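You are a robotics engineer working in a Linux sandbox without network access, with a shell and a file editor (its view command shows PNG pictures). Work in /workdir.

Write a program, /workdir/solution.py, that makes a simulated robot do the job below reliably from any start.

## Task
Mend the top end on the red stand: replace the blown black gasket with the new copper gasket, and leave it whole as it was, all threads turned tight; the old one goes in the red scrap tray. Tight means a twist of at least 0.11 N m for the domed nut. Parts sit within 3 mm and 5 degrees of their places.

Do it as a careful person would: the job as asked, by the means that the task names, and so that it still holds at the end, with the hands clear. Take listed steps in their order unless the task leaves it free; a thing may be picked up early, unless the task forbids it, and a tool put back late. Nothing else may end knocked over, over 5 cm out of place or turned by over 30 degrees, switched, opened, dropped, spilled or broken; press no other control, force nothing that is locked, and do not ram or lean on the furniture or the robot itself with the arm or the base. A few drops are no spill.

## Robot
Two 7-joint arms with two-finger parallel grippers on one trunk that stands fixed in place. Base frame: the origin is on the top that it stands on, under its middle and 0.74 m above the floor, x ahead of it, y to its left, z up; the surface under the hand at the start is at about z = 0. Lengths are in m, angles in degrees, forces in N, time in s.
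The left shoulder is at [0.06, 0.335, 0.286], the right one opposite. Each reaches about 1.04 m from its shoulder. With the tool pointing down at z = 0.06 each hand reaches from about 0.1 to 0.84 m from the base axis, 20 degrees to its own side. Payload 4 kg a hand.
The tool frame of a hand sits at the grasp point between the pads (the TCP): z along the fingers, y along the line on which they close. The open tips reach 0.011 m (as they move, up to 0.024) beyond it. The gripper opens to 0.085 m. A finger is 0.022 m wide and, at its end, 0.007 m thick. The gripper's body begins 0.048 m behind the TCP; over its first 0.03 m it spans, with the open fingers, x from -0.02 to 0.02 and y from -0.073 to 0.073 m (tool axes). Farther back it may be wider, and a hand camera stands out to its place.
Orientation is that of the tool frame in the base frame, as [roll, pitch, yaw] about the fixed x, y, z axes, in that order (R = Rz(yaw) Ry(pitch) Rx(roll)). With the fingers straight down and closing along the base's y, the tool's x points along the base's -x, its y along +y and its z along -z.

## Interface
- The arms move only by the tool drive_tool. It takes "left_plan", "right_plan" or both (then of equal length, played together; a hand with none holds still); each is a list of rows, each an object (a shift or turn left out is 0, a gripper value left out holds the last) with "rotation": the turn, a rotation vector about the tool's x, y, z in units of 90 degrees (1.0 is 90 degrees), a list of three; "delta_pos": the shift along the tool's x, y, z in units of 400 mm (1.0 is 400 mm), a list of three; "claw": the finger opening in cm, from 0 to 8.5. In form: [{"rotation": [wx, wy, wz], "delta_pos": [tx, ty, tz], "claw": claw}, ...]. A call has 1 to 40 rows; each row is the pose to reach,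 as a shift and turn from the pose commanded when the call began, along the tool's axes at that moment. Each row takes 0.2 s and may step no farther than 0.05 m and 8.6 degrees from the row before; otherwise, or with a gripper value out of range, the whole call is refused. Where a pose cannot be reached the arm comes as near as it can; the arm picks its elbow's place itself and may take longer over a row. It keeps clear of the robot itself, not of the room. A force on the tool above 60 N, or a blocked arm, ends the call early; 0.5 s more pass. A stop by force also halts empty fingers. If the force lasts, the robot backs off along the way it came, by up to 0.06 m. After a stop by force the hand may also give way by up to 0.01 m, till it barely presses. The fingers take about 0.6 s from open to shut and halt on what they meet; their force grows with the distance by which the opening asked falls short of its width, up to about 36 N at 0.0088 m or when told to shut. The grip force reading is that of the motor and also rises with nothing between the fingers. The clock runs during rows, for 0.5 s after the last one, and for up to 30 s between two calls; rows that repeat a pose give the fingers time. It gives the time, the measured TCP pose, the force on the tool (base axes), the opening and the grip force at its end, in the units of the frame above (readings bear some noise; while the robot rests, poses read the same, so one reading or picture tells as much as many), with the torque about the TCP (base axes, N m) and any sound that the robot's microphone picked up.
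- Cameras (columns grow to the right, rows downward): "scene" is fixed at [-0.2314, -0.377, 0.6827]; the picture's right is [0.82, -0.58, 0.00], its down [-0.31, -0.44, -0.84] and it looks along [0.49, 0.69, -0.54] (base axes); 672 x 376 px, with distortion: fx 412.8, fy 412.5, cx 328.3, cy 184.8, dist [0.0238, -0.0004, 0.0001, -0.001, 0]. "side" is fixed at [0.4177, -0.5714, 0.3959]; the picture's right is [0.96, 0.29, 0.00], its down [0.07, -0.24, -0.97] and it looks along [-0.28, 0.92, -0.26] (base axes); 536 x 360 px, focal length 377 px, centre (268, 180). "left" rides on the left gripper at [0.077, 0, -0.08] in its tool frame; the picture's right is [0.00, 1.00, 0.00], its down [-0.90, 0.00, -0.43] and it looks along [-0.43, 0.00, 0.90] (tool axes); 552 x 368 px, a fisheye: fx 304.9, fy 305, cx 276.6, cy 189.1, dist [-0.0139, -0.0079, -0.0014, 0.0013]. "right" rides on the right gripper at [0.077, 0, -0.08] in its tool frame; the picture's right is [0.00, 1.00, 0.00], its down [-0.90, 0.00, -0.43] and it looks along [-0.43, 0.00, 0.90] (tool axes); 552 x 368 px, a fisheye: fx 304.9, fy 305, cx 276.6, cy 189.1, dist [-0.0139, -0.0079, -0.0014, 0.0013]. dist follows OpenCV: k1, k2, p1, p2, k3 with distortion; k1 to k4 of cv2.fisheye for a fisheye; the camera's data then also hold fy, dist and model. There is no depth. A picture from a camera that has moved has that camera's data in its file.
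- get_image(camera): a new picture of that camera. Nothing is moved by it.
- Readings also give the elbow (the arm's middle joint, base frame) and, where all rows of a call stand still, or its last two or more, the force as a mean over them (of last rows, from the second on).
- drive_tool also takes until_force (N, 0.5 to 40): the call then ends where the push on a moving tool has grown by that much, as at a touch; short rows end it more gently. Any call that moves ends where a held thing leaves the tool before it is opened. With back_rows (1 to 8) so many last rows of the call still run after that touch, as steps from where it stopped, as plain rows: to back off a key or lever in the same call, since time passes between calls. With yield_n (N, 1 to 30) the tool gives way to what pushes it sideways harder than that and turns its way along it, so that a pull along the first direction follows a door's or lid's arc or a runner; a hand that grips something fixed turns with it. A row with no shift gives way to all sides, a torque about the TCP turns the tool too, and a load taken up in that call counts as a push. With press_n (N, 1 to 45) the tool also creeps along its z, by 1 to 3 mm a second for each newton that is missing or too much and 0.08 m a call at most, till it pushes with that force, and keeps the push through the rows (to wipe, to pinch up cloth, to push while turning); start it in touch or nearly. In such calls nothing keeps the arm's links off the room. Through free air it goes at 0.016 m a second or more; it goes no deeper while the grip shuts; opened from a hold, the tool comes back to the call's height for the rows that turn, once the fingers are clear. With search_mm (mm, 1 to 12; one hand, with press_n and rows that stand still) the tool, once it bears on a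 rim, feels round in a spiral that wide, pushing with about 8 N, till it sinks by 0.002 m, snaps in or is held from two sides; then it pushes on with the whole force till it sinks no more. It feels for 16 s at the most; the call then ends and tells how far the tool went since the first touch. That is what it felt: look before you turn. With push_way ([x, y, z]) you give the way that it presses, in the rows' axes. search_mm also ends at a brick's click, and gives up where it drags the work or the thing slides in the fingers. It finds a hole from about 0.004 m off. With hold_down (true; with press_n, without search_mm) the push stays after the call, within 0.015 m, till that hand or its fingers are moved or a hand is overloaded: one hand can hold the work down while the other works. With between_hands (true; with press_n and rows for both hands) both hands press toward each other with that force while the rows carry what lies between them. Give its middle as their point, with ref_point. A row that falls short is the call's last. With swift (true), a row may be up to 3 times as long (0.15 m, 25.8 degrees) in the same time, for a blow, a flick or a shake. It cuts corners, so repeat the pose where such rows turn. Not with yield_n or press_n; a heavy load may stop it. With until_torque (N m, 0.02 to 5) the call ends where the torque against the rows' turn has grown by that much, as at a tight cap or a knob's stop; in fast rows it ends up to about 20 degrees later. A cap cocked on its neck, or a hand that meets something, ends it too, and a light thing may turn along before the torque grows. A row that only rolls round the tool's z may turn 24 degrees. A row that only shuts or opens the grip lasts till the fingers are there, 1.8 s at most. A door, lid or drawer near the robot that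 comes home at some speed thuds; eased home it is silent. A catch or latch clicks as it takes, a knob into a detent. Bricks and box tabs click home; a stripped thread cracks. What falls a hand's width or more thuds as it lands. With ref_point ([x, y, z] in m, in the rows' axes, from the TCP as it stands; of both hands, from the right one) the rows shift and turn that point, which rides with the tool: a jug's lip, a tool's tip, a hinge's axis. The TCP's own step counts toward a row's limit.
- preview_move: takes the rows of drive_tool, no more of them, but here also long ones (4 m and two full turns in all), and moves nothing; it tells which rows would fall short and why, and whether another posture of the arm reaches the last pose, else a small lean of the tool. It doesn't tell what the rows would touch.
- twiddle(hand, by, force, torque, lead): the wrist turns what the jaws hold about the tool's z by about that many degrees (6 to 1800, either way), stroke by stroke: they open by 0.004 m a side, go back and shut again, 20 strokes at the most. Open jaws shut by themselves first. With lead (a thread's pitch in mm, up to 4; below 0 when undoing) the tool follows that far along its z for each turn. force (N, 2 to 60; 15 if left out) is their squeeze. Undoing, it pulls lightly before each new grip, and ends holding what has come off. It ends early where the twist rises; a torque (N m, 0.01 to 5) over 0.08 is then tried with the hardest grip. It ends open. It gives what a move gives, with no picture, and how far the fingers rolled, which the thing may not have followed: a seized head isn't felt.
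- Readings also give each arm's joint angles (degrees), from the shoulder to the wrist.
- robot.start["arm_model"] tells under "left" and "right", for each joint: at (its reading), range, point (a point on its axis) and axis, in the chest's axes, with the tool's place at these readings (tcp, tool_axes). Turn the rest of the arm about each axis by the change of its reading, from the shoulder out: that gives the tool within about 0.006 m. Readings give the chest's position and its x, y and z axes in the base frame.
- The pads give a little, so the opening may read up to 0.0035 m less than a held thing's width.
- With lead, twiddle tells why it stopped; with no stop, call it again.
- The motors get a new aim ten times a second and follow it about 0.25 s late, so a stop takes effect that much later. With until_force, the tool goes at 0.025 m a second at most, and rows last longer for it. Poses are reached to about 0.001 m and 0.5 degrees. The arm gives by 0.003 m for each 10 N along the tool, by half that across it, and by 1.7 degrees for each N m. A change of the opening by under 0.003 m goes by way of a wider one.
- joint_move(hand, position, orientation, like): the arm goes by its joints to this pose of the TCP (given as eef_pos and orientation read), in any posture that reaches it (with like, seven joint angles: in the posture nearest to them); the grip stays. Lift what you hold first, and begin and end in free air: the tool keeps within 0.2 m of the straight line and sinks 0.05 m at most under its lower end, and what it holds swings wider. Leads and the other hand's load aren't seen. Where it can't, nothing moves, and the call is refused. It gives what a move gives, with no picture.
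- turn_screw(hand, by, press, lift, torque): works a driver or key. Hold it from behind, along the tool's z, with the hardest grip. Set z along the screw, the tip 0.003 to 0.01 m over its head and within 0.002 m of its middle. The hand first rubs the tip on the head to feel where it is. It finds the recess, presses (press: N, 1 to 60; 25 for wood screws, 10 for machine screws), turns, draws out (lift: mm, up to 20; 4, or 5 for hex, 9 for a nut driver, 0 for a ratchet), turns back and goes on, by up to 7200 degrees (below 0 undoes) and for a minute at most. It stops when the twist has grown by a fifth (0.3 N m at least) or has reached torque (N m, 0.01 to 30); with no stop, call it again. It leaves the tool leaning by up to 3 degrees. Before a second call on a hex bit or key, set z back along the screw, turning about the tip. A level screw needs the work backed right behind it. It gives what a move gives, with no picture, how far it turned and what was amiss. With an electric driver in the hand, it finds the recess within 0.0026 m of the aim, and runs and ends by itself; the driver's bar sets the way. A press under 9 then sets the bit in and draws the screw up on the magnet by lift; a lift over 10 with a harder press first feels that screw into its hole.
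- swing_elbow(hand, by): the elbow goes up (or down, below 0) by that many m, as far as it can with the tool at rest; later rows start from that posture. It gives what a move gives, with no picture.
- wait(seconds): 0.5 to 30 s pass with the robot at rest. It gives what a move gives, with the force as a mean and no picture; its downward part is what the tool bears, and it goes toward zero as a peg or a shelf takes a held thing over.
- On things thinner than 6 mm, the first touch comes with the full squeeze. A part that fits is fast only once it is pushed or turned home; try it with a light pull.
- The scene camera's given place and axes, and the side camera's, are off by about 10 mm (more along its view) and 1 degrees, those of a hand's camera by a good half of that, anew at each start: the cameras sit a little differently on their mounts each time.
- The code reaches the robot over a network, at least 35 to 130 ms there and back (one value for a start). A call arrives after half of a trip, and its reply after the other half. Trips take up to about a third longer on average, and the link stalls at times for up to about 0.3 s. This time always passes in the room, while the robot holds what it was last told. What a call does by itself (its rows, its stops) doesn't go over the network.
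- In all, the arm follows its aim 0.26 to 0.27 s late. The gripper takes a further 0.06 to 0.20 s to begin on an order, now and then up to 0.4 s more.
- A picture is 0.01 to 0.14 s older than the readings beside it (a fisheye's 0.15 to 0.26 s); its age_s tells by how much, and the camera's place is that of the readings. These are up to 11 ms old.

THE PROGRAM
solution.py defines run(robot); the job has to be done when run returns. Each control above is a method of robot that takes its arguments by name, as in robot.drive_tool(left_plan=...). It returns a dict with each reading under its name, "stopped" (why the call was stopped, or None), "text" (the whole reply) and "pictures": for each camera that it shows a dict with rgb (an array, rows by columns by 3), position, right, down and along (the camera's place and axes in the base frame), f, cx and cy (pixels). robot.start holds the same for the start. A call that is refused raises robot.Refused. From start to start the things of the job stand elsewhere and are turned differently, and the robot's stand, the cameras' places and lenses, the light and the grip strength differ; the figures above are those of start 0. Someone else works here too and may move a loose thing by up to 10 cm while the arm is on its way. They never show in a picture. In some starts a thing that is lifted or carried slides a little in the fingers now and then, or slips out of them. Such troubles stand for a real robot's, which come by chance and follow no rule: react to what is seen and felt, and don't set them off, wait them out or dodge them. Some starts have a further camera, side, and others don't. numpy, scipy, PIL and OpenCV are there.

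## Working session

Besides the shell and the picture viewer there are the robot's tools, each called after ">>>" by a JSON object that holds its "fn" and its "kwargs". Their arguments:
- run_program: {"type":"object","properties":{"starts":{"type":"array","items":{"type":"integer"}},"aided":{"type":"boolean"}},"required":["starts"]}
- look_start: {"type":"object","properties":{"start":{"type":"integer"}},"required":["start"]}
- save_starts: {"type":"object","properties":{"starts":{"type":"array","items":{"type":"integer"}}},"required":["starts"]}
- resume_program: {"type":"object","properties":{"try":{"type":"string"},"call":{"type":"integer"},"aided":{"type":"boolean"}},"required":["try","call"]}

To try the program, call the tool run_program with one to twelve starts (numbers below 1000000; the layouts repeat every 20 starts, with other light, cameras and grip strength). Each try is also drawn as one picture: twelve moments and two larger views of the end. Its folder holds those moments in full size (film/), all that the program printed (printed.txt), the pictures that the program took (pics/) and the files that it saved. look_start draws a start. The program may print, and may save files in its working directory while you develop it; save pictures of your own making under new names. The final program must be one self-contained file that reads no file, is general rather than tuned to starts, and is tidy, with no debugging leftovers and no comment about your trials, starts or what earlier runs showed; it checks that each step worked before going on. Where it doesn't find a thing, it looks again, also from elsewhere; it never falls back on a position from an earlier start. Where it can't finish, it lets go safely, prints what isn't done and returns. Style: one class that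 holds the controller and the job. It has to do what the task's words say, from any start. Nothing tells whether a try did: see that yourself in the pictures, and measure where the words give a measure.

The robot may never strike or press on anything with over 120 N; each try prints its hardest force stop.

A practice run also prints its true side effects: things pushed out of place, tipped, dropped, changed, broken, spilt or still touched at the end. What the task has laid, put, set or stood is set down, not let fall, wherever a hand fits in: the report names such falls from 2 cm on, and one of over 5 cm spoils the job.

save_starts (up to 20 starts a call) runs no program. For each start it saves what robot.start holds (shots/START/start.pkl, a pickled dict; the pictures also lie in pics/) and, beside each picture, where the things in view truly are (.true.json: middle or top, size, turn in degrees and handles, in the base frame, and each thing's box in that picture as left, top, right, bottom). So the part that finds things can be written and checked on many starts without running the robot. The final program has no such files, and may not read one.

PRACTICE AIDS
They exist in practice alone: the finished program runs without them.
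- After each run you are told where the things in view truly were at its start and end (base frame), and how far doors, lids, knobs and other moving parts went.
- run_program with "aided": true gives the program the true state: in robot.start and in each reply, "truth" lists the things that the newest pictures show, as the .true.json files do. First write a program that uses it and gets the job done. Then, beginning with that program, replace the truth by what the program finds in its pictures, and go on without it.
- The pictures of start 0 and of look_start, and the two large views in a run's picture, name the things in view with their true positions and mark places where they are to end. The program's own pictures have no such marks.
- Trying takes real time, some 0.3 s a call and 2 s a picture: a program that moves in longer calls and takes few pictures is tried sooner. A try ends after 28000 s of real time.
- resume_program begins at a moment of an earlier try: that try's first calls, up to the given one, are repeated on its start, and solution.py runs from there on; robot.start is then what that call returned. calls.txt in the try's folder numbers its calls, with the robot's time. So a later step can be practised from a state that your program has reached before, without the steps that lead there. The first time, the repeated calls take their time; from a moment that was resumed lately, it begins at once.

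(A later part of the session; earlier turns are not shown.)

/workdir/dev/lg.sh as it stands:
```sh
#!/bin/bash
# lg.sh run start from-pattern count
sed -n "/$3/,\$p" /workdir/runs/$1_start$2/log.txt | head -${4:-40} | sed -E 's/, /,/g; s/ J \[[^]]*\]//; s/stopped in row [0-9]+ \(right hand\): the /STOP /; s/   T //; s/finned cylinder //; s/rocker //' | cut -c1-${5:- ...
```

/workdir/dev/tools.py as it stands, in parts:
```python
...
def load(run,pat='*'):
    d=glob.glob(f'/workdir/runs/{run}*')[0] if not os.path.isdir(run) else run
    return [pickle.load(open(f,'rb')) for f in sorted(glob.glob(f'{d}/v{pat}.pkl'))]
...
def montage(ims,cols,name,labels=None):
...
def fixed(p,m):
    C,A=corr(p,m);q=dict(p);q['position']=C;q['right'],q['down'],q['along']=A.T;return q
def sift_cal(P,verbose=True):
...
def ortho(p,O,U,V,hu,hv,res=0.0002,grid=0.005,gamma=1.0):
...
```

```bash
cd /workdir; for s in 23 50; do dev/lg.sh 012 $s '=== NUTS' 400 330 | grep -v '^nut \|^overstud\|^STOP\|^w t' | grep -v '^on [0-9]* t.*op 0.01[0-9]* g [0-9.]* *$' | sed -E 's/ e \[[^]]*\] \[[^]]*\]//; s/ g [0-9.]+//; s/STOP .*/STOP/' | awk '/^domed/{ if ($3 ~ /0\.18[0-9]\]/) printf " %s%s",$3,$4; next} /^  probe/{printf " (%s %s %s)",$2,$4,$6*10000; next} {printf "\n%s",$0}' | sed -E 's/\[0\.([0-9]+),0\.([0-9]+),0\.(18[0-9])\]/\1,\2,\3:/g'| cut -c1-640; done; dev/lg.sh 012 1 '=== NUTS' 400 330 | grep '^domed nut \[0.309,0.076' | uniq | head -5;  dev/lg.sh 012 1 '=== NUTS' 400 330 | grep -A1 '^slow' | cut -c1-150
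```

```text
=== NUTS ON
onstud t 544.9 p [0.3089,0.0764,0.207] h 90 F [-0.8,-0.6,0.8] M [0.04,0.0,0.02] op 0.014 STOP 309,076,189:90.0 309,076,189:-90.0
on 2340 t 629.8 p [0.309,0.0757,0.2062] h 81 F [0.5,0.5,0.2] M [-0.04,-0.15,-0.1] op 0.014 STOP 309,076,182:-99.0 (78 0.09 140) (75 0.17 140) (72 0.12 140) (69 0.12 141) (66 0.19 141) (63 0.2 141) 309,076,182:-114.0
onstud t 654.3 p [0.2612,0.1339,0.2086] h 113 F [-0.6,0.0,-0.4] M [0.03,-0.02,-0.05] op 0.0141 STOP 309,076,182:-114.0 261,134,189:113.0 309,076,182:-114.0 261,134,189:-67.0 309,076,182:-114.0
on 2160 t 734.4 p [0.2603,0.1352,0.204] h -65 F [-0.7,0.0,-0.3] M [-0.03,-0.03,-0.09] op 0.0141 STOP 261,134,182:-65.0 309,076,182:-114.0 (-8 0.1 141) (-11 0.02 141) (-14 0.07 141) (-17 0.12 141) (40 0.11 141) (37 0.18 141) (34 0.19 145) (31 0.2 145) (28 0.17 145) (25 0.21 145) (22 0.25 145) (19 0.22 147) (16 0.28 152) (13 0.26 152) (10 0.18 156) (7 0.18 156) (4 0.12 160) (1 0.18 160) (-2 0.1 160) (-5 0.07 160) (-8 0.11 160) (-11 0.05 160) (-14 0.04 160) (-17 0.03 158) 261,134,182:-95.0 309,076,182:-113.0
onstud t 788.7 p [0.309,0.1363,0.211] h 90 F [1.9,1.8,1.2] M [-0.01,0.0,0.03] op 0.0141 STOP 261,134,182:-95.0 309,076,182:-113.0
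search t 793.9 p [0.309,0.1366,0.2109] h 90 F [1.0,0.0,0.6] M [0.03,-0.05,0.0] op 0.0141 stopped in row 3 (right hand): it sank and bears again,or is held fro
the right tool went since the first touch: [0.0001,0.0004,-0.0001] | stopped in row 3 (right hand): it sank and bears again,or is held from two sides; the commanded pose is now the measured one 261,134,182:-95.0 309,134,189:90.0 309,076,182:-113.0 261,134,182:-95.0 309,134,189:-90.0 309,076,182:-113.0
on 2340 t 881.0 p [0.3091,0.1337,0.2048] h 76 F [-0.5,-0.9,1.1] M [-0.07,-0.18,-0.07] op 0.0141 STOP 261,134,182:-95.0 309,134,182:-105.0 309,076,182:-113.0
fingers rolled: 2.0 | strokes: 2 | stopped: the twist at the wrist rose to the torque asked for
tw t 893.1 p [0.3092,0.1336,0.2047] h 71 F [0.1,0.0,0.1] M [0.03,-0.02,0.03] op 0.0218 the twist at the wrist rose to the torque asked for 261,134,182:-95.0 309,134,182:-109.0 309,076,182:-113.0
onstud t 909.1 p [0.2615,0.0756,0.2092] h 108 F [0.3,-0.6,0.8] M [0.02,0.02,0.02] op 0.0141 STOP 261,134,182:-95.0 309,134,182:-109.0 309,076,182:-113.0 261,134,182:-95.0 309,134,182:-109.0 261,076,189:108.0 309,076,182:-113.0 261,134,182:-95.0 309,134,182:-109.0 261,076,189:-72.0 309,076,182:-113.0
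on 2340 t 994.2 p [0.2612,0.0762,0.2053] h 94 F [-0.8,-0.5,1.8] M [0.02,-0.1,-0.13] op 0.0141 STOP 261,134,182:-95.0 309,134,182:-109.0 261,076,182:-87.0 309,076,182:-113.0
slow t 996.4 p [0.2613,0.0764,0.2053] h 92 F [0.1,-1.0,-0.4] M [-0.08,-0.07,-0.11] op 0.0141 STOP
slow t 997.4 p [0.2613,0.0765,0.2053] h 91 F [-0.4,-0.4,0.1] M [0.02,-0.01,-0.12] op 0.0141 STOP 261,134,182:-95.0 309,134,182:-109.0 261,076,182:-89.0 309,076,182:-113.0
new copper gasket [0.285,0.094,0.097] -90.0 0 [0.096,0.098]
head [0.285,0.109,0.129] -90.0 0 [0.097,0.16]
camshaft [0.286,0.115,0.151] -90.0 1 [0.131,0.172]
carrier [0.286,0.106,0.162] -90.0 0 [0.137,0.186] 261,134,182:-95.0 309,134,182:-109.0 261,076,182:-89.0 309,076,182:-113.0
blown black gasket [0.271,-0.081,0.005] -90.0 0 [0.004,0.006]

=== NUTS ON
onstud t 548.8 p [0.3091,0.0758,0.207] h 90 F [-0.1,-0.4,0.8] M [0.0,-0.04,-0.03] op 0.0141 STOP 309,076,189:90.0 309,076,189:-90.0
on 2340 t 633.4 p [0.309,0.0757,0.2093] h 82 F [0.7,0.4,3.7] M [-0.04,-0.05,-0.04] op 0.0123 STOP 309,076,182:-88.0 (79 -0.01 123) (76 -0.01 2) (73 0.0 2) (70 0.0 2) (67 -0.02 2) (64 0.04 2) 309,076,182:-89.0
onstud t 659.4 p [0.2615,0.1333,0.209] h 113 F [0.4,1.0,0.2] M [-0.03,0.0,0.02] op 0.0139 STOP 309,076,182:-89.0 261,134,189:114.0 309,076,182:-89.0 261,134,189:-67.0 309,076,182:-89.0
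on 2160 t 740.2 p [0.2605,0.1352,0.2047] h -65 F [-1.9,-2.6,-0.5] M [-0.13,0.06,-0.06] op 0.0139 STOP 261,134,182:-65.0 309,076,182:-89.0 (-8 0.08 139) (-11 0.09 139) (-14 0.09 139) (-17 0.13 139) (40 0.16 139) (37 0.12 139) (34 0.11 139) (31 0.18 139) (28 0.22 139) (25 0.2 143) (22 0.31 143) (19 0.27 143) (16 0.33 143) (13 0.35 143) (10 0.29 147) (7 0.32 147) (4 0.3 150) (1 0.3 157) (-2 0.29 157) (-5 0.22 162) (-8 0.22 162) (-11 0.15 162) (-14 0.17 162) (-17 0.15 162) 261,134,182:-105.0 309,076,182:-89.0
SHORT t 786.0 p [0.4163,0.1511,0.026] h 17 F [0.0,-0.6,0.4] M [0.02,-0.01,0.06] op 0.03 

Traceback (most recent call last):
  File "solution.py",line 120,in run
    try: job(d,robot)
         ~~~^^^^^^^^^
  File "solution.py",line 335,in job
    d.go(Q+Z(0.0275),step=0.02); d.grip(0.0,1); d.show('nut grip'); d.pic('nutgrip')
    ~~~~^^^^^^^^^^^^^^^^^^^^^^^
  File "solution.py",line 70,in go
    return s.play(way+[way[-1]]*hold,**kw)
           ~~~~~~^^^^^^^^^^^^^^^^^^^^^^^^^
  File "solution.py",line 49,in play
    s.show('SHORT'); s.log(s.extra()); raise RuntimeError('short')
                                       ^^^^^^^^^^^^^^^^^^^^^^^^^^^
RuntimeError: short
domed nut [0.309,0.076,0.19] 90.0 0 [0.181,0.199]
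domed nut [0.309,0.076,0.189] -90.0 0 [0.18,0.198]
domed nut [0.309,0.076,0.189] 90.0 0 [0.18,0.198]
domed nut [0.309,0.076,0.182] 80.0 0 [0.173,0.191]
domed nut [0.309,0.076,0.182] 65.0 0 [0.173,0.191]
slow t 1011.6 p [0.2627,0.0784,0.2149] e [1.7,2.4,3.7] [1.1,0.7,0.0] h 55 F [1.1,1.7,11.6] M [-0.04,-0.01,0.07] op 0.0002 g 32.0 

slow t 1016.0 p [0.2637,0.0772,0.215] e [2.7,1.2,3.8] [1.3,0.5,-0.1] h 17 F [3.2,-1.4,11.6] M [-0.08,-0.05,0.04] op 0.0002 g 32.7 
```

```bash
cd /workdir/dev; grep -c MOVED ../runs/012_start*/log.txt | tr '\n' ' '; python3 -c "
from tools import *
P=load('012_start23'); D={}
for p in P: D.setdefault(p['tag'],p)
print(list(D))
T=['stack_above','stack_grip','stackover','parked','cyl0','old_above','old_grip','new_over','old_left','nutabove','nutgrip','overstud']
montage([D[t]['rgb'] for t in T],3,'a',T)
"
```

```text
../runs/012_start1/log.txt:0 ../runs/012_start17/log.txt:0 ../runs/012_start19/log.txt:0 ../runs/012_start23/log.txt:0 ../runs/012_start24/log.txt:0 ../runs/012_start46/log.txt:0 ../runs/012_start50/log.txt:0 ../runs/012_start7/log.txt:0 ../runs/012_start8/log.txt:0 ['survey180', 'eng180', 'eng90', 'eng0', 'survey0', 'eng-90', 'abovenut', 'nutheld', 'nutlow', 'nutset', 'stack_above', 'stack_open', 'stack_grip', 'lift12', 'lift100', 'stacklow', 'stackset', 'cyl0', 'cyl-90', 'old_above', 'old_near', 'old_open', 'old_grip', 'old_up15', 'old_up', 'old_tray', 'old_left', 'new_above', 'new_grip', 'new_up', 'new_over', 'new_in', 'new_mid', 'new_down', 'new_left', 'new_above2', 'parked', 'regrip', 'reup', 'stackover', 'stackin', 'stackmid', 'stackhome', 'nutabove', 'nutgrip', 'overstud', 'onstud', 'on', 'seated', 'done', 'searched', 'end']
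```

View /workdir/pics/a.png

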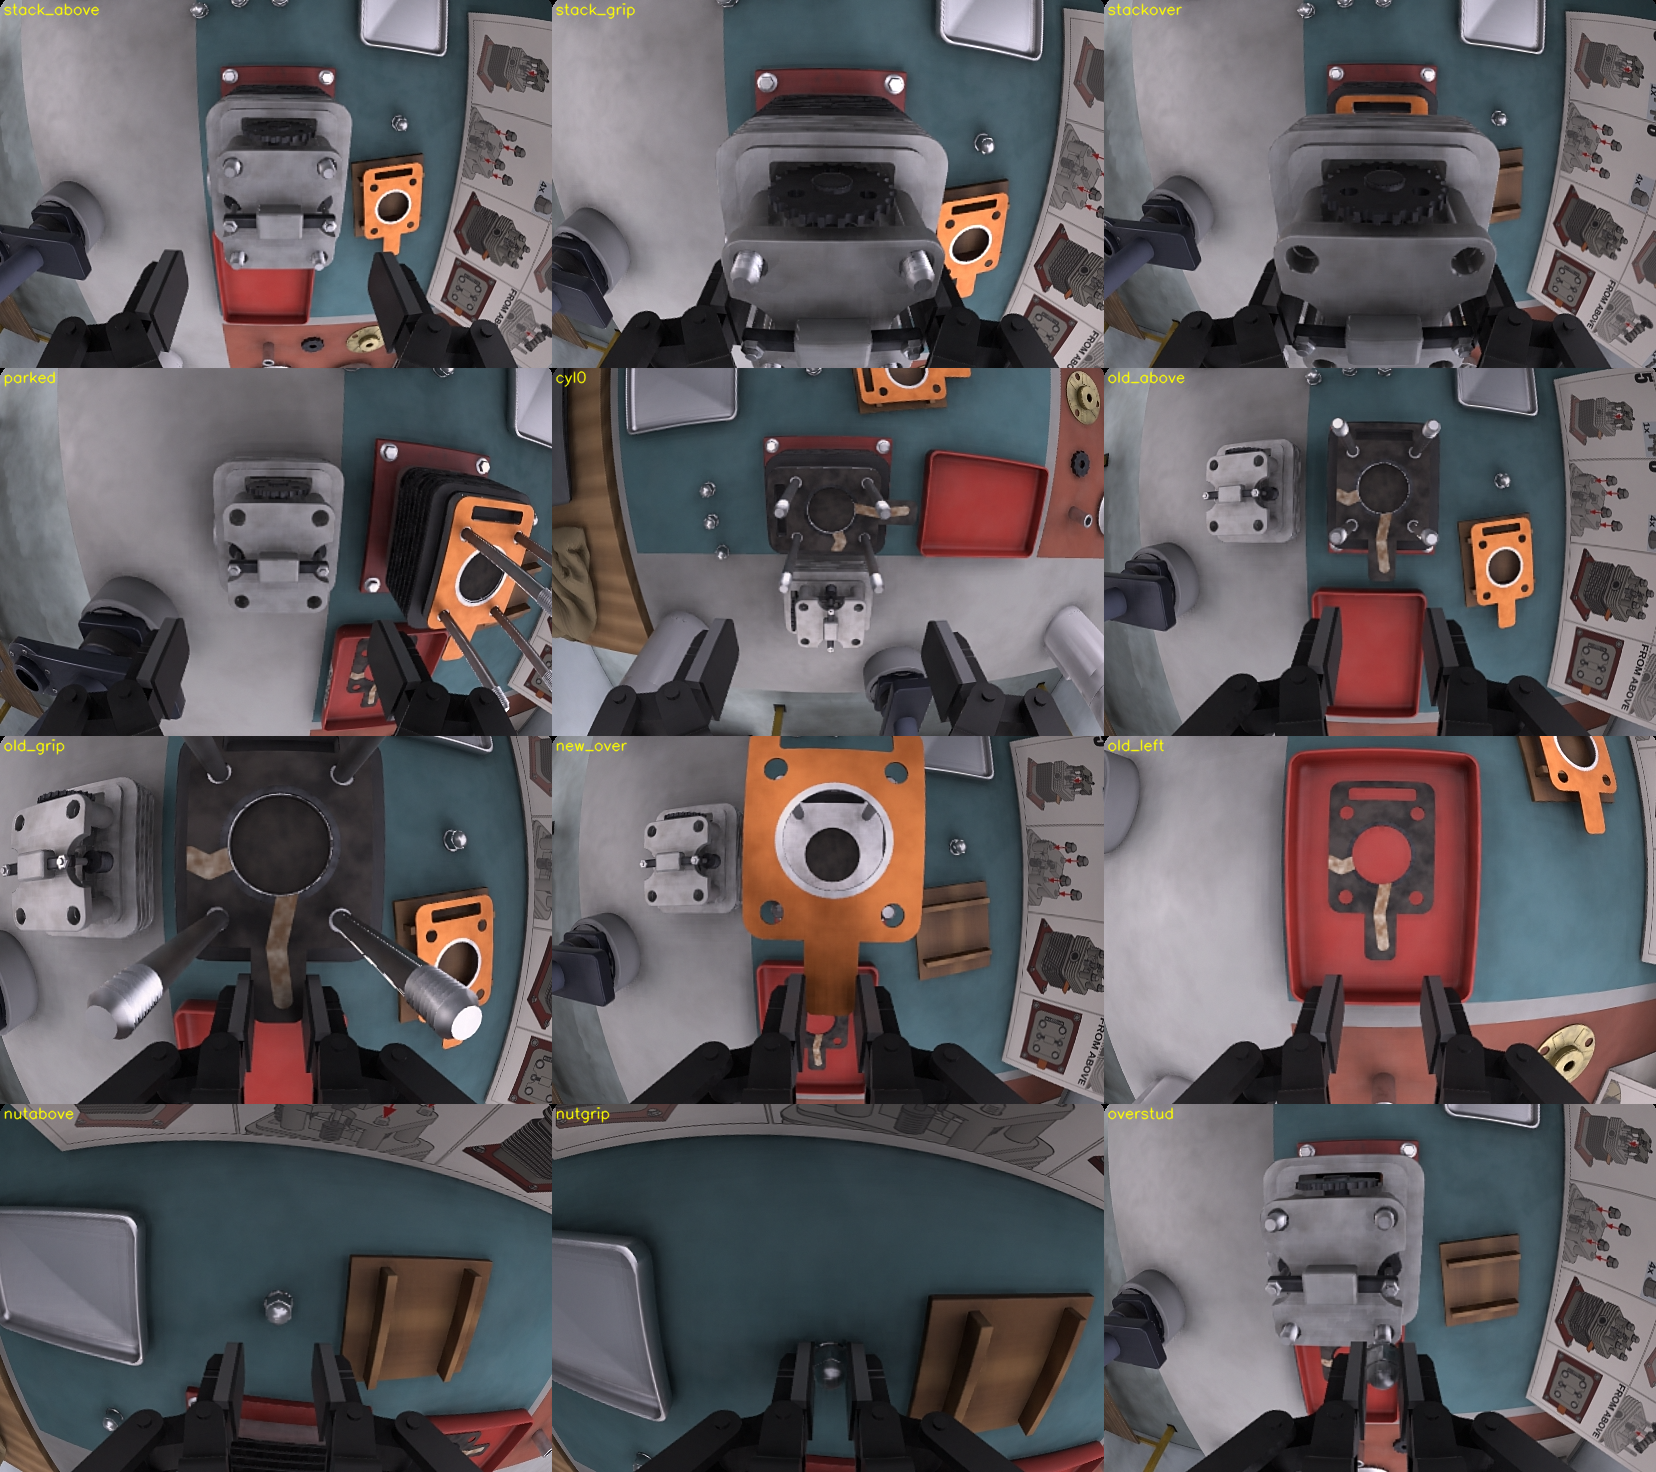

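```bash
cd /workdir/dev; cat > q1.py <<'E'
from tools import *
EC={0:(.185,.205),2:(.185,.205),5:(.185,.205),6:(.185,.155),7:(.285,.205),8:(.185,.255),11:(.285,.155),16:(.235,.205),19:(.235,.105)}
for k in (1,3,9,10,13): EC[k]=(.285,.105)
for k in (4,12,14,15,17,18): EC[k]=(.185,.105)
def eng(s): return np.r_[EC[s%20],0]
def tags(P):
    D={}
    for p in P: D.setdefault(p['tag'],p)
    return D
if __name__=='__main__':
    M={}
    for s in (1,23,50,19,17,24,46,7,8):
        P=load(f'012_start{s}'); Q=P[:7]+[p for p in P[7:] if p['tag'] in('nutlow',)][:1]
        M[s]=sift_cal(Q)
    pickle.dump(M,open('M12.pkl','wb'))
E
python3 q1.py; python3 -c "
from q1 import *
M=pickle.load(open('M12.pkl','rb'))
s=1;D=tags(load(f'012_start{s}'));E=eng(s);X=[1,0,0];Y=[0,1,0]
f=lambda t:fixed(D[t],M[s])
ims=[ortho(f('eng90'),E+[0,0,.173],X,Y,.05,.06,gamma=1.2),ortho(f('parked'),[.15,.103,.076],X,Y,.05,.06,gamma=1.2),ortho(f('eng-90'),E+[0,0,.131],X,Y,.05,.06),
ortho(f('new_above2'),E+[0,-0.01,.098],X,Y,.05,.065),ortho(f('cyl0'),E+[0,0,.008],X,Y,.07,.08,res=.00028),ortho(f('old_left'),[.281,-.058,.024],[np.cos(-.157),np.sin(-.157),0],[-np.sin(-.157),np.cos(-.157),0],.07,.09,res=.00028)]
montage(ims,3,'a')
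"
```

```text
n 876 inl 589 rms 0.39 t [ -5.21 -91.91 196.3 ] w [-0.05  0.34 -0.08]
n 828 inl 564 rms 0.38 t [ -1.59 -24.88  36.83] w [ 0.09  0.36 -0.93]
n 782 inl 545 rms 0.36 t [ 3.91  2.16 -2.81] w [-0.52  0.27  0.65]
n 876 inl 589 rms 0.39 t [ -5.21 -91.91 196.3 ] w [-0.05  0.34 -0.08]
n 794 inl 534 rms 0.34 t [-2.18 -3.22 22.56] w [ 0.02 -0.21  0.48]
n 1019 inl 723 rms 0.32 t [ -0.78 -27.67  57.24] w [-0.42 -0.3   0.07]
n 1115 inl 707 rms 0.33 t [  6.4   14.74 -24.04] w [-0.18 -0.04  0.18]
n 783 inl 532 rms 0.36 t [  0.3    5.91 -16.07] w [ 0.25 -0.56 -0.59]
n 905 inl 596 rms 0.34 t [ -2.54 -15.43  36.8 ] w [-0.14 -0.26  0.3 ]Traceback (most recent call last):
  File "<string>", line 6, in <module>
    ims=[ortho(f('eng90'),E+[0,0,.173],X,Y,.05,.06,gamma=1.2),ortho(f('parked'),[.15,.103,.076],X,Y,.05,.06,gamma=1.2),ortho(f('eng-90'),E+[0,0,.131],X,Y,.05,.06),
                                                                    ~^^^^^^^^^^
  File "<string>", line 5, in <lambda>
    f=lambda t:fixed(D[t],M[s])
                     ~^^^
KeyError: 'parked'
```

View /workdir/pics/a.png

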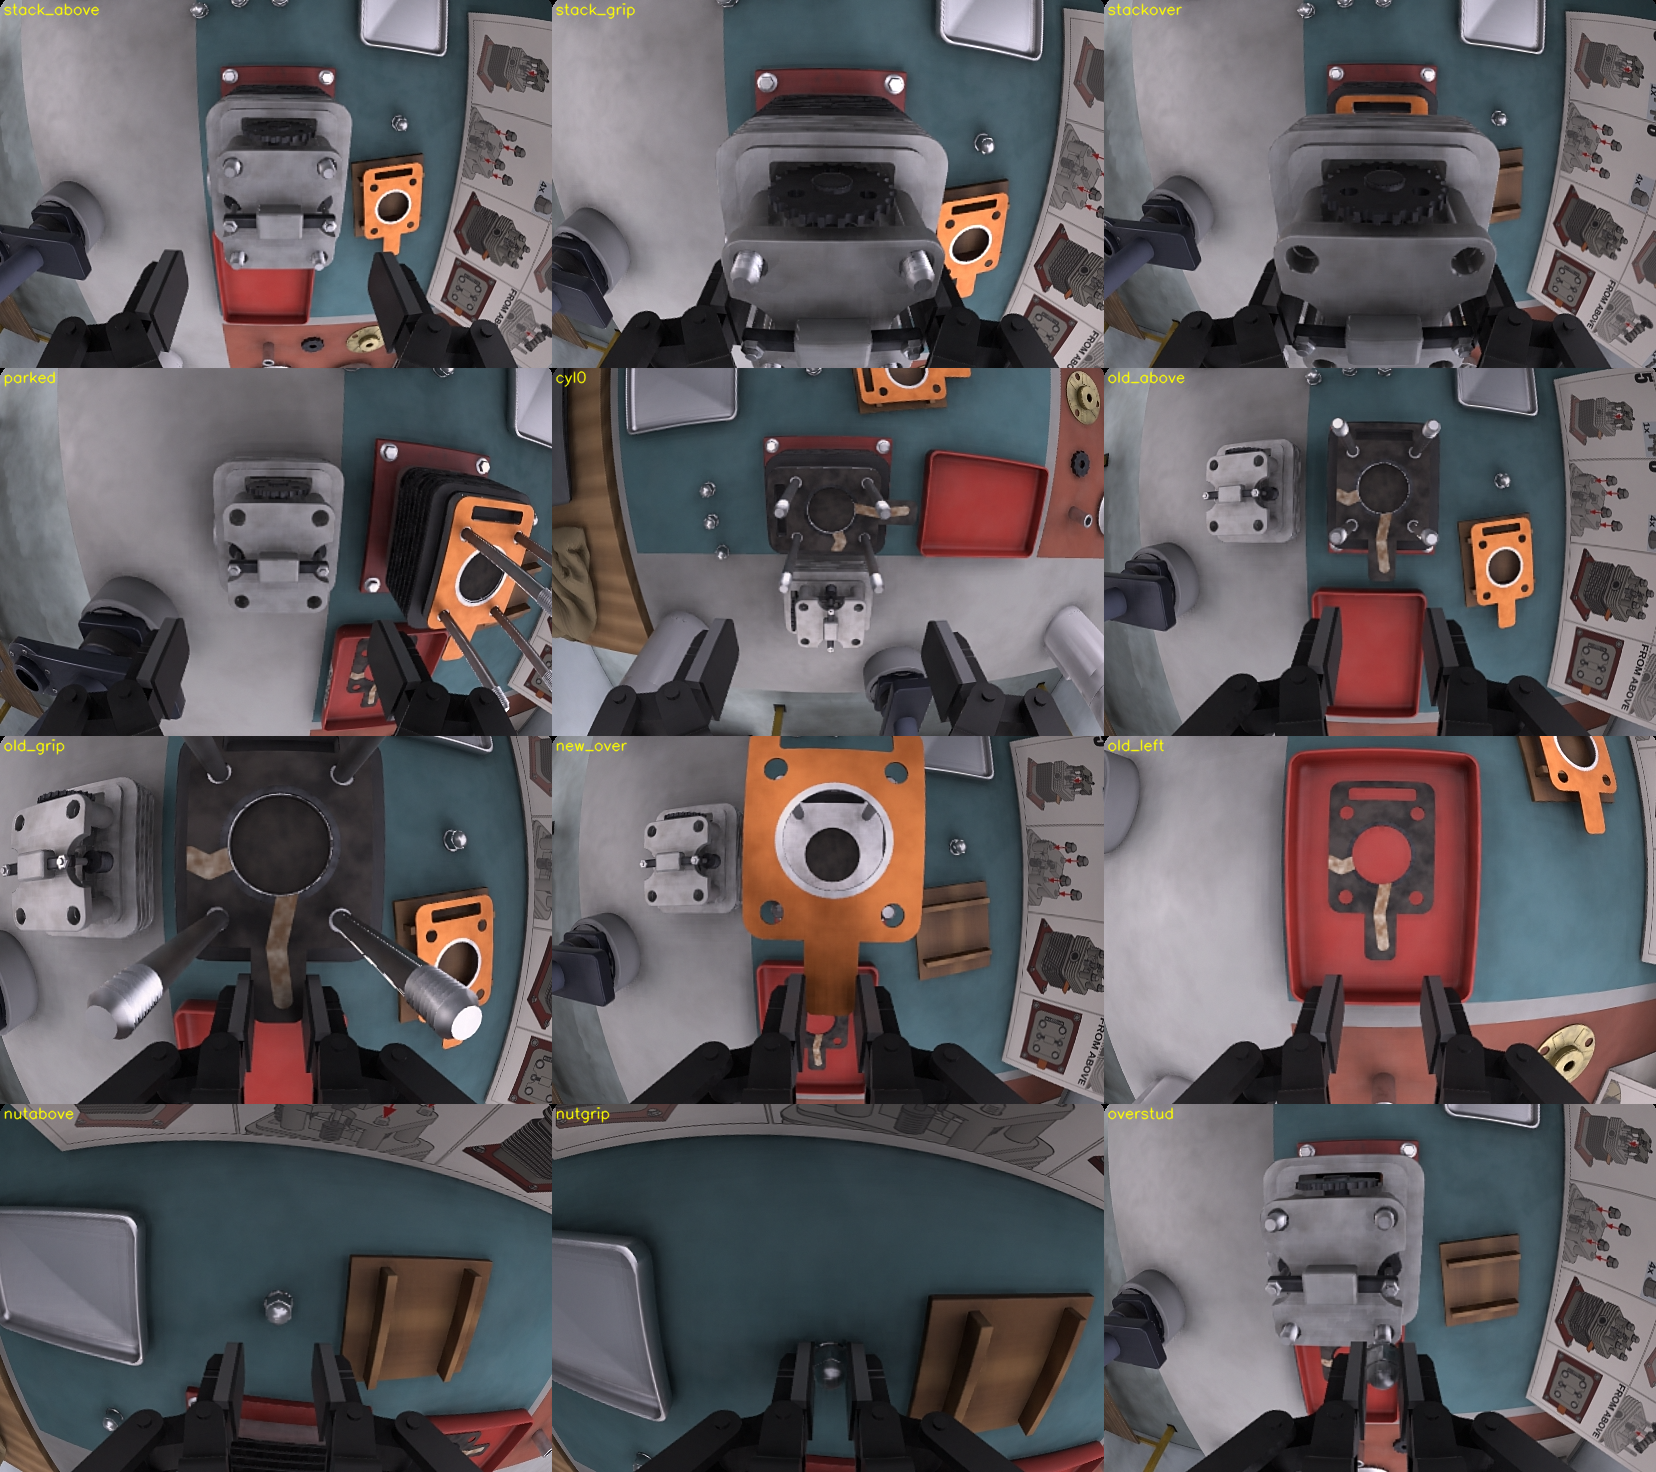

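```bash
cd /workdir/dev; sed -i "s#d=glob.glob(f'/workdir/runs/{run}\*')\[0\] if not os.path.isdir(run) else run#d=f'/workdir/runs/{run}'#" tools.py; python3 -c "
from q1 import *
m=np.load('m1.npy');print(m)
s=1;D=tags(load(f'012_start{s}'));E=eng(s);X=[1,0,0];Y=[0,1,0]
f=lambda t:fixed(D[t],m)
ims=[ortho(f('eng90'),E+[0,0,.173],X,Y,.05,.06,gamma=1.2),ortho(f('parked'),[.15,.103,.076],X,Y,.05,.06,gamma=1.2),ortho(f('eng-90'),E+[0,0,.131],X,Y,.05,.06),
ortho(f('new_above2'),E+[0,-0.01,.098],X,Y,.05,.065),ortho(f('cyl0'),E+[0,0,.008],X,Y,.07,.08,res=.00028),ortho(f('old_left'),[.281,-.058,.024],[np.cos(-.157),np.sin(-.157),0],[-np.sin(-.157),np.cos(-.157),0],.07,.09,res=.00028)]
montage(ims,3,'c')
" && echo ok
```

```text
[ 0.00162395  0.00183644  0.00485491 -0.00060488 -0.00272817  0.00619878]
ok
```

View /workdir/pics/c.png

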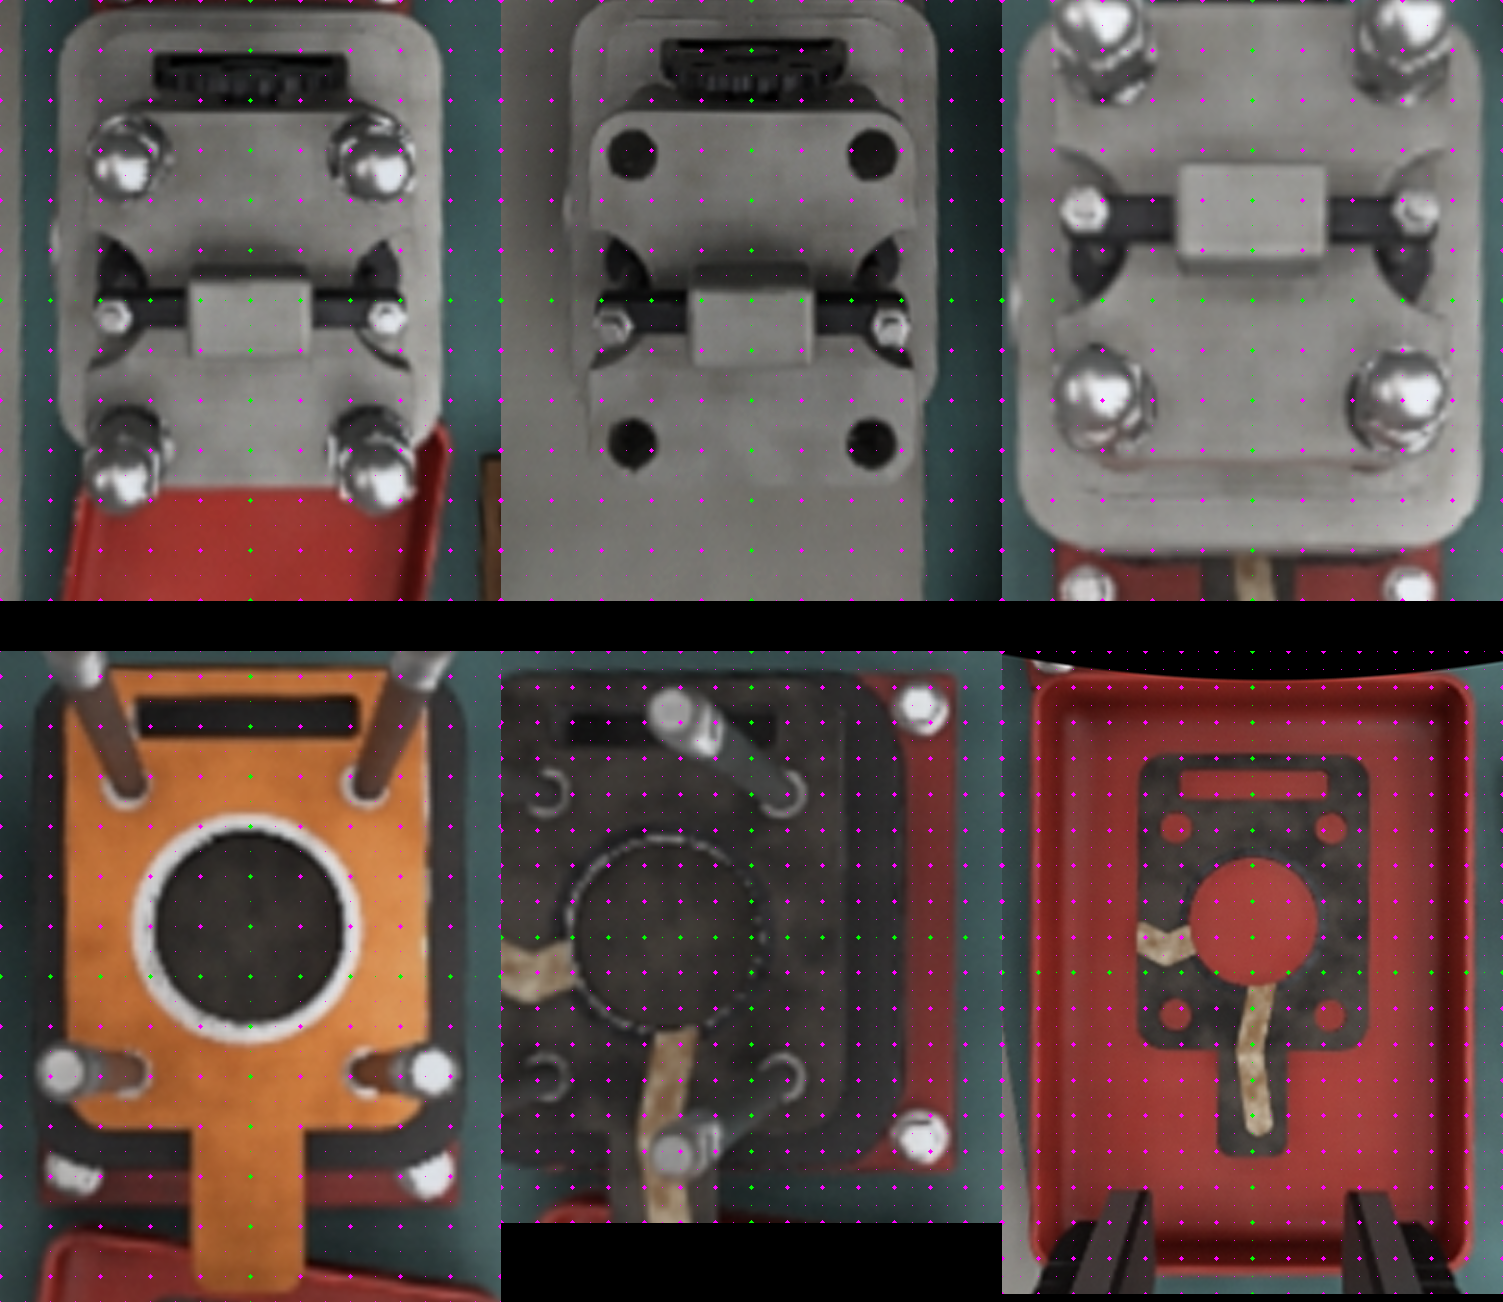

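```bash
cd /workdir/dev; cat > geo.py <<'E'
import re

import cv2
import numpy as np
from scipy import ndimage
from scipy.optimize import least_squares
from scipy.spatial.transform import Rotation


def turn(axis, degrees):
    return Rotation.from_euler(axis, degrees, degrees=True).as_matrix()


def wrap(angle, period=360):
    return (angle + period / 2) % period - period / 2


def bearing(vector):
    return np.degrees(np.arctan2(vector[1], vector[0]))


def up(z):
    return np.array([0.0, 0.0, z])


def tool_axes(heading, lean=0.0):
    """Fingers down, camera toward `heading`, the hand leaning back by `lean`."""
    return turn('z', heading) @ np.diag([1.0, -1.0, -1.0]) @ turn('y', lean)


def tip_reach(opening):
    """How far the fingertips stand out beyond the TCP."""
    return np.sqrt(0.058 ** 2 - (max(opening - 0.012, 0) / 2) ** 2) - 0.0339


# Outlines are rows of (point, tangent) in mm, about the middle of the four studs,
# with the gasket's tab toward -y and z up from the part's foot.

def edge(x0, y0, x1, y1, z):
    length = np.hypot(x1 - x0, y1 - y0)
    count = max(int(length / 1.5), 2)
    u = (np.arange(count) + 0.5) / count
    return np.c_[x0 + (x1 - x0) * u, y0 + (y1 - y0) * u,
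                 np.tile([z, (x1 - x0) / length, (y1 - y0) / length, 0], (count, 1))]


def arc(x, y, radius, z, first=0, last=360):
    count = max(int(np.radians(last - first) * radius / 1.2), 3)
    a = np.radians(first + (last - first) * (np.arange(count) + 0.5) / count)
    return np.c_[x + radius * np.cos(a), y + radius * np.sin(a), np.full(count, z),
                 -np.sin(a), np.cos(a), np.zeros(count)]


def plate(x, y0, y1, r, z):
    return [edge(x, y0 + r, x, y1 - r, z), arc(x - r, y1 - r, r, z, 0, 90),
            edge(x - r, y1, r - x, y1, z), arc(r - x, y1 - r, r, z, 90, 180),
            edge(-x, y1 - r, -x, y0 + r, z), arc(r - x, y0 + r, r, z, 180, 270),
            edge(r - x, y0, x - r, y0, z), arc(x - r, y0 + r, r, z, 270, 360)]


def mirrored(*lines):
    return list(lines) + [line * [-1, 1, 1, 1, -1, 1] for line in lines]


def shape(lines, solids=()):
    """A part's visible edges, and boxes (low corner, high corner) that hide edges behind them."""
    rows = np.vstack(lines)
    return {'points': rows[:, :3] / 1000, 'tangents': rows[:, 3:],
            'solids': np.array(solids, float).reshape(-1, 2, 3) / 1000}
E
cat > models.py <<'E'
from geo import *
STUD=[(24,-29),(-24,29),(24,29),(-24,-29)]
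def G(**k): return k
FIN=plate(46,-50,57,12,34)
groups={
 'fin':FIN,
 'slot':[edge(22.5,52,-22.5,52,39)]+mirrored(edge(22.5,44,22.5,52,39)),
 'carrier':[edge(26,38,-26,38,76),edge(-26,-38,26,-38,76)]+mirrored(edge(32.5,15,32.5,31,76),edge(32.5,-31,32.5,-15,76),arc(33,0,14,76,95,150),arc(33,0,14,76,210,265)),
 'block':plate(11.5,-7.5,7.5,1,87)[::2],
 'rocker':mirrored(edge(20,3,13,3,83),edge(13,-3,20,-3,83)),
 'holes':[arc(x,y,5,76) for x,y in STUD],
 'stand':plate(57,-65,73.5,2,8)[::2],
 'bolts':[arc(x,y,6.5,10) for x in(-47,47) for y in(-56,64)],
 'gout':plate(36,-41,52,8,2)[:6]+[plate(36,-41,52,8,2)[7]]+mirrored(edge(12,-41,28,-41,2)),
 'gtab':mirrored(edge(11,-69,11,-43,2))+[edge(-8,-73,8,-73,2)],
 'gholes':[arc(x,y,4.5,2) for x,y in STUD],
 'gbore':[arc(0,0,19.5,2)],'gring':[arc(0,0,23,2)],
 'gslot':plate(22.5,38,46,1,2)[::2],
 'tray':plate(62.5,-85,85,8,24),
}
SOLID=[((-44,-48,0),(44,55,33)),((-31,-37,33),(31,37,75)),((-11,-7,75),(11,7,86)),((-19,44,33),(19,50,73))]
E
cat > eye.py <<'E'
from geo import *
class Eye:
    def __init__(self):
        self.mount = np.zeros(6)

    def camera(self, view, mount=None):
        mount = self.mount if mount is None else mount
        return (view['position'] + view['axes'] @ mount[:3],
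                view['axes'] @ Rotation.from_rotvec(mount[3:]).as_matrix())

    def project(self, view, points, mount=None):
        place, axes = self.camera(view, mount)
        local = (points - place) @ axes
        radial = np.maximum(np.hypot(local[..., 0], local[..., 1]), 1e-9)
        angle = np.arctan2(radial, local[..., 2])
        bent = angle * np.polyval([*view['dist'][::-1], 1], np.minimum(angle, 1.4) ** 2)
        return local[..., :2] * (bent / radial)[..., None] * view['focal'] + view['centre']

    @staticmethod
    def hidden(points, eye, solids):
        """Which points have a box between them and the eye."""
        way = eye - points
        way = np.where(np.abs(way) < 1e-9, 1e-9, way)
        cuts = (solids[None] - points[:, None, None]) / way[:, None, None]
        enter, leave = cuts.min(2).max(2), cuts.max(2).min(2)
        return ((enter < leave) & (leave > 0.005) & (enter < 1)).any(1)

    def visible(self, view, points):
        """Which points lie in the picture and are not behind the fingers."""
        half, tip = view['opening'] / 2 - 0.0015, tip_reach(view['opening']) + 0.002
        boxes = np.array([[[-0.013, half, -0.03], [0.013, half + 0.018, tip]],
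                          [[-0.019, half, -0.07], [0.019, half + 0.05, tip - 0.04]]])
        fingers = np.vstack([boxes, boxes * [1, -1, 1]])
        place, axes = view['tool']
        covered = self.hidden((points - place) @ axes, (self.camera(view)[0] - place) @ axes, fingers)
        pixels = self.project(view, points)
        size = view['image'].shape[1::-1]
        return ~covered & (pixels > 4).all(1) & (pixels < np.array(size) - 5).all(1)

    def sample(self, view, pixels):
        pixels = pixels.astype(np.float32)
        return cv2.remap(view['image'], pixels[..., 0], pixels[..., 1], cv2.INTER_CUBIC, borderMode=cv2.BORDER_REPLICATE)

    def match_edges(self, view, model, pose, span):
        """For each visible model point: the strongest edge near it, within `span` metres."""
        place, axes = pose
        points = place + model['points'] @ axes.T
        eye = self.camera(view)[0]
        seen = self.visible(view, points) & ~self.hidden(model['points'], (eye - place) @ axes, model['solids'])
        if seen.sum() < 8:
            return None
        points = points[seen]
        pixels = self.project(view, points)
        along = self.project(view, points + 1e-4 * model['tangents'][seen] @ axes.T) - pixels
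        normals = along[:, ::-1] * [1, -1] / np.linalg.norm(along, axis=1)[:, None]
        width = np.maximum(span * view['focal'][0] / np.linalg.norm(points - eye, axis=1), 1.2)
        steps = np.arange(-int(4 * width.max()) - 2, int(4 * width.max()) + 3) / 2
        profiles = self.sample(view, pixels[:, None] + steps[:, None] * normals[:, None])
        slopes = np.linalg.norm(np.gradient(ndimage.uniform_filter1d(profiles, 3, axis=0), axis=1), axis=2) * 2
        peaks = (slopes[:, 1:-1] >= slopes[:, :-2]) & (slopes[:, 1:-1] > slopes[:, 2:])
        merit = peaks * np.sqrt(slopes[:, 1:-1]) * np.exp(-0.5 * (steps[1:-1] / width[:, None]) ** 2)
        best = merit.argmax(1) + 1
        before, at, after = (slopes[np.arange(len(best)), best + i] for i in (-1, 0, 1))
        offsets = steps[best] + 0.25 * np.clip((before - after) / np.minimum(before - 2 * at + after, -1e-9), -1, 1)
        return seen, pixels + offsets[:, None] * normals, normals, np.clip(at / 0.06 - 0.15, 0, 1) * (merit.max(1) > 0)

    def fit(self, views, model, pose, spans=(0.003, 0.0015, 0.0008, 0.0005), free=(1, 1, 0, 0, 0, 1), calibrate=False):
        """Draws the model onto the edges in the views. Gives its pose and the share of edges that agree."""
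        free = np.array(list(free) + [calibrate] * 6, bool)
        scale = np.array([1e-3] * 3 + [1e-2] * 3 + [1e-3] * 3 + [3e-3] * 3)
        share = 0.0
        for span in spans:
            matches = [(view, self.match_edges(view, model, pose, span)) for view in views]
            matches = [(view, match) for view, match in matches if match]
            if not matches:
                return pose, 0.0

            def unpack(x):
                change = np.zeros(12)
                change[free] = x * scale[free]
                return (pose[0] + change[:3], Rotation.from_rotvec(change[3:6]).as_matrix() @ pose[1]), self.mount + change[6:]

            def misses(x):
                (place, axes), mount = unpack(x)
                points = place + model['points'] @ axes.T
                return np.concatenate([((self.project(view, points[seen], mount) - pixels) * normals).sum(1)
                                       for view, (seen, pixels, normals, _) in matches])

            weights = np.concatenate([match[3] for _, match in matches])
            x = least_squares(lambda x: np.r_[misses(x) * weights, 0.1 * x], np.zeros(free.sum()),
                              loss='cauchy', f_scale=max(span * 600, 0.4), max_nfev=12).x
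            share = np.mean((np.abs(misses(x)) < 1.0) * (weights > 0.25))
            pose, self.mount = unpack(x)
        return pose, share

    def from_above(self, view, xs, ys, z):
        """The picture laid onto the level plane at height z (rows along y), and where it is valid."""
        points = np.stack([*np.meshgrid(xs, ys), np.full((len(ys), len(xs)), z)], axis=-1)
        return self.sample(view, self.project(view, points)), self.visible(view, points.reshape(-1, 3)).reshape(points.shape[:2])

    def search(self, views, model, middle, radius, yaws, cell=0.0015):
        """The place and yaw, within a square about `middle`, where the model's edges agree best with the views."""
        size = int(np.abs(model['points'][:, :2]).max() * 1.42 / cell) + 2
        count = int(radius / cell)
        grid = np.arange(-count - size, count + size + 1) * cell
        scores = np.zeros((len(yaws), 2 * count + 1, 2 * count + 1), np.float32)
        for z in np.unique(model['points'][:, 2]):
            field = 0
            for view in views:
                image, valid = self.from_above(view, middle[0] + grid, middle[1] + grid, middle[2] + z)
                slope = (np.gradient(image, axis=1) + 1j * np.gradient(image, axis=0))
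                doubled = (slope ** 2).sum(2)
                field = field + valid * doubled / (np.abs(doubled) + 0.04 ** 2)
            field = cv2.GaussianBlur(np.dstack([field.real, field.imag]).astype(np.float32), (0, 0), 0.8)
            layer = model['points'][:, 2] == z
            for score, yaw in zip(scores, yaws):
                spots = np.rint((model['points'][layer] @ turn('z', yaw).T)[:, :2] / cell).astype(int) + size
                tangents = model['tangents'][layer] @ turn('z', yaw).T
                doubled = -(tangents[:, 0] + 1j * tangents[:, 1]) ** 2
                stamp = np.zeros((2 * size + 1, 2 * size + 1, 2), np.float32)
                np.add.at(stamp, (spots[:, 1], spots[:, 0]), np.c_[doubled.real, doubled.imag])
                score += cv2.matchTemplate(field, stamp, cv2.TM_CCORR)
        k, row, column = np.unravel_index(scores.argmax(), scores.shape)
        place = middle + np.array([column - count, row - count, 0]) * cell
        return (place, turn('z', yaws[k])), scores.max() / len(views) / len(model['points'])

def mkview(p):
    image = cv2.GaussianBlur(p['rgb'].astype(np.float32), (0, 0), 0.6)
    return {'image': image / np.median(image.max(2)), 'position': np.array(p['position'], float),
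            'axes': Rotation.from_matrix(np.array([p['right'], p['down'], p['along']], float).T).as_matrix(),
            'focal': np.array([p['f'], p['fy']]), 'centre': np.array([p['cx'], p['cy']]), 'dist': list(p['dist']),
            'tool': (np.array(p['right_eef_pos']), Rotation.from_euler('xyz', p['right_orientation'], degrees=True).as_matrix()),
            'opening': p['right_opening'], 'tag': p['tag'], 'truth': p.get('truth'), 'rgb': p['rgb']}
E
cat > q2.py <<'E'
from q1 import *
from eye import *
from models import *
import time
def lift(L,z): return [l+[0,0,z,0,0,0] for l in L]
g=groups
top=g['fin']+g['slot']+g['carrier']+g['block']+g['rocker']
ENG=shape(lift(top,97)+g['stand']+g['bolts']+lift(g['gtab'],96),[((a[0],a[1],a[2]+97),(b[0],b[1],b[2]+97)) for a,b in SOLID]+[((-45,-49,12),(45,56,97))]+[((x-9,y-9,174),(x+9,y+9,191)) for x,y in STUD])
if __name__=='__main__':
  M={}
  for run,s in [('012',s) for s in (1,23,50,19,17,24,46,7,8)]+[('008',s) for s in (9,15,11,0)]:
    D={k:mkview(p) for k,p in tags(load(f'{run}_start{s}','00*')).items()}; e=Eye(); t=time.time()
    pose,sc=e.search([D['survey180']],ENG,np.array([0.27,0.12,0]),0.22,np.arange(-180,180,7.5),0.002); t1=time.time()-t
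    V=[D[k] for k in('eng180','eng90','eng0','eng-90','survey180','survey0')]
    p2,sh=e.fit(V,ENG,pose,spans=(0.006,0.004,0.003,0.0015,0.0008,0.0005),calibrate=True)
    M[s]=e.mount
    print(s,((pose[0]-eng(s))*1000).round(0),bearing(pose[1][:,0]).round(),round(sc,2),'|',((p2[0]-eng(s))*1000).round(2),bearing(p2[1][:,0]).round(2),round(sh,2),(e.mount[:3]*1000).round(1),np.degrees(e.mount[3:]).round(2),round(t1,1),round(time.time()-t,1))
  pickle.dump(M,open('M12.pkl','wb'))
E
python3 q2.py
```

```text
1 [-5. -1.  0.] 0.0 0.42 | [-0.31  0.07  0.  ] -0.16 0.81 [ 0.4 -0.1  4.4] [-0.45  0.1   0.47] 2.6 2.9
23 [ 7. -1.  0.] 0.0 0.4 | [ 1.3  -0.05  0.  ] 0.62 0.82 [-1.3 -5.7 -5.8] [-0.33  0.34 -1.21] 2.6 3.0
50 [-5. -5.  0.] 0.0 0.41 | [-5.7  -4.88  0.  ] -0.71 0.47 [-2.1 -4.1 -1. ] [-0.35  0.27  0.66] 2.8 3.1
19 [-1.  3.  0.] 0.0 0.47 | [ 0.49 -0.21  0.  ] 0.12 0.72 [-5.5  0.5  2.8] [-0.17  0.41  0.07] 2.8 3.1
17 [-7.  3.  0.] 0.0 0.45 | [-4.9   5.72  0.  ] -2.27 0.57 [8.2 3.  3.1] [ 0.52 -1.82  2.04] 2.8 3.2
24 [-3.  3.  0.] 0.0 0.47 | [-0.33  0.23  0.  ] -0.11 0.76 [-1.4 -2.4  1. ] [-0.71 -0.23  0.15] 2.7 3.1
46 [-5. -9.  0.] 0.0 0.49 | [-7.2  -6.75  0.  ] 0.03 0.58 [ 1.   3.2 -9.2] [ 0.09 -0.26  0.28] 2.8 3.2
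7 [1. 1. 0.] 0.0 0.4 | [-0.53 -0.93  0.  ] -0.01 0.78 [-0.4 -0.2 -6.6] [-0.15 -0.45 -0.5 ] 2.7 3.0
8 [-5.  1.  0.] 0.0 0.46 | [-0.65 -0.64  0.  ] 0.05 0.75 [-3.4  2.5 -0.5] [-0.21 -0.05  0.23] 2.6 2.9
9 [11.  7.  0.] 0.0 0.43 | [7.88 7.03 0.  ] 0.65 0.55 [ 2.7 -0.1 -0.1] [ 0.26 -0.23 -1.  ] 2.6 3.0
15 [ 7. -1.  0.] 0.0 0.43 | [ 3.24 -2.5   0.  ] 2.21 0.48 [ 5.  -2.2  0.1] [ 0.28 -0.13 -2.21] 2.7 3.1
11 [-3.  7.  0.] 0.0 0.4 | [-4.17  5.55  0.  ] 2.89 0.48 [-2.6 -4.1 -4. ] [-1.05  0.68 -2.44] 2.6 3.0
0 [1. 1. 0.] 0.0 0.48 | [ 0.66 -0.21  0.  ] 0.09 0.79 [-1.6 -2.4 -5.6] [-0.53 -0.3   0.12] 2.6 2.9
```

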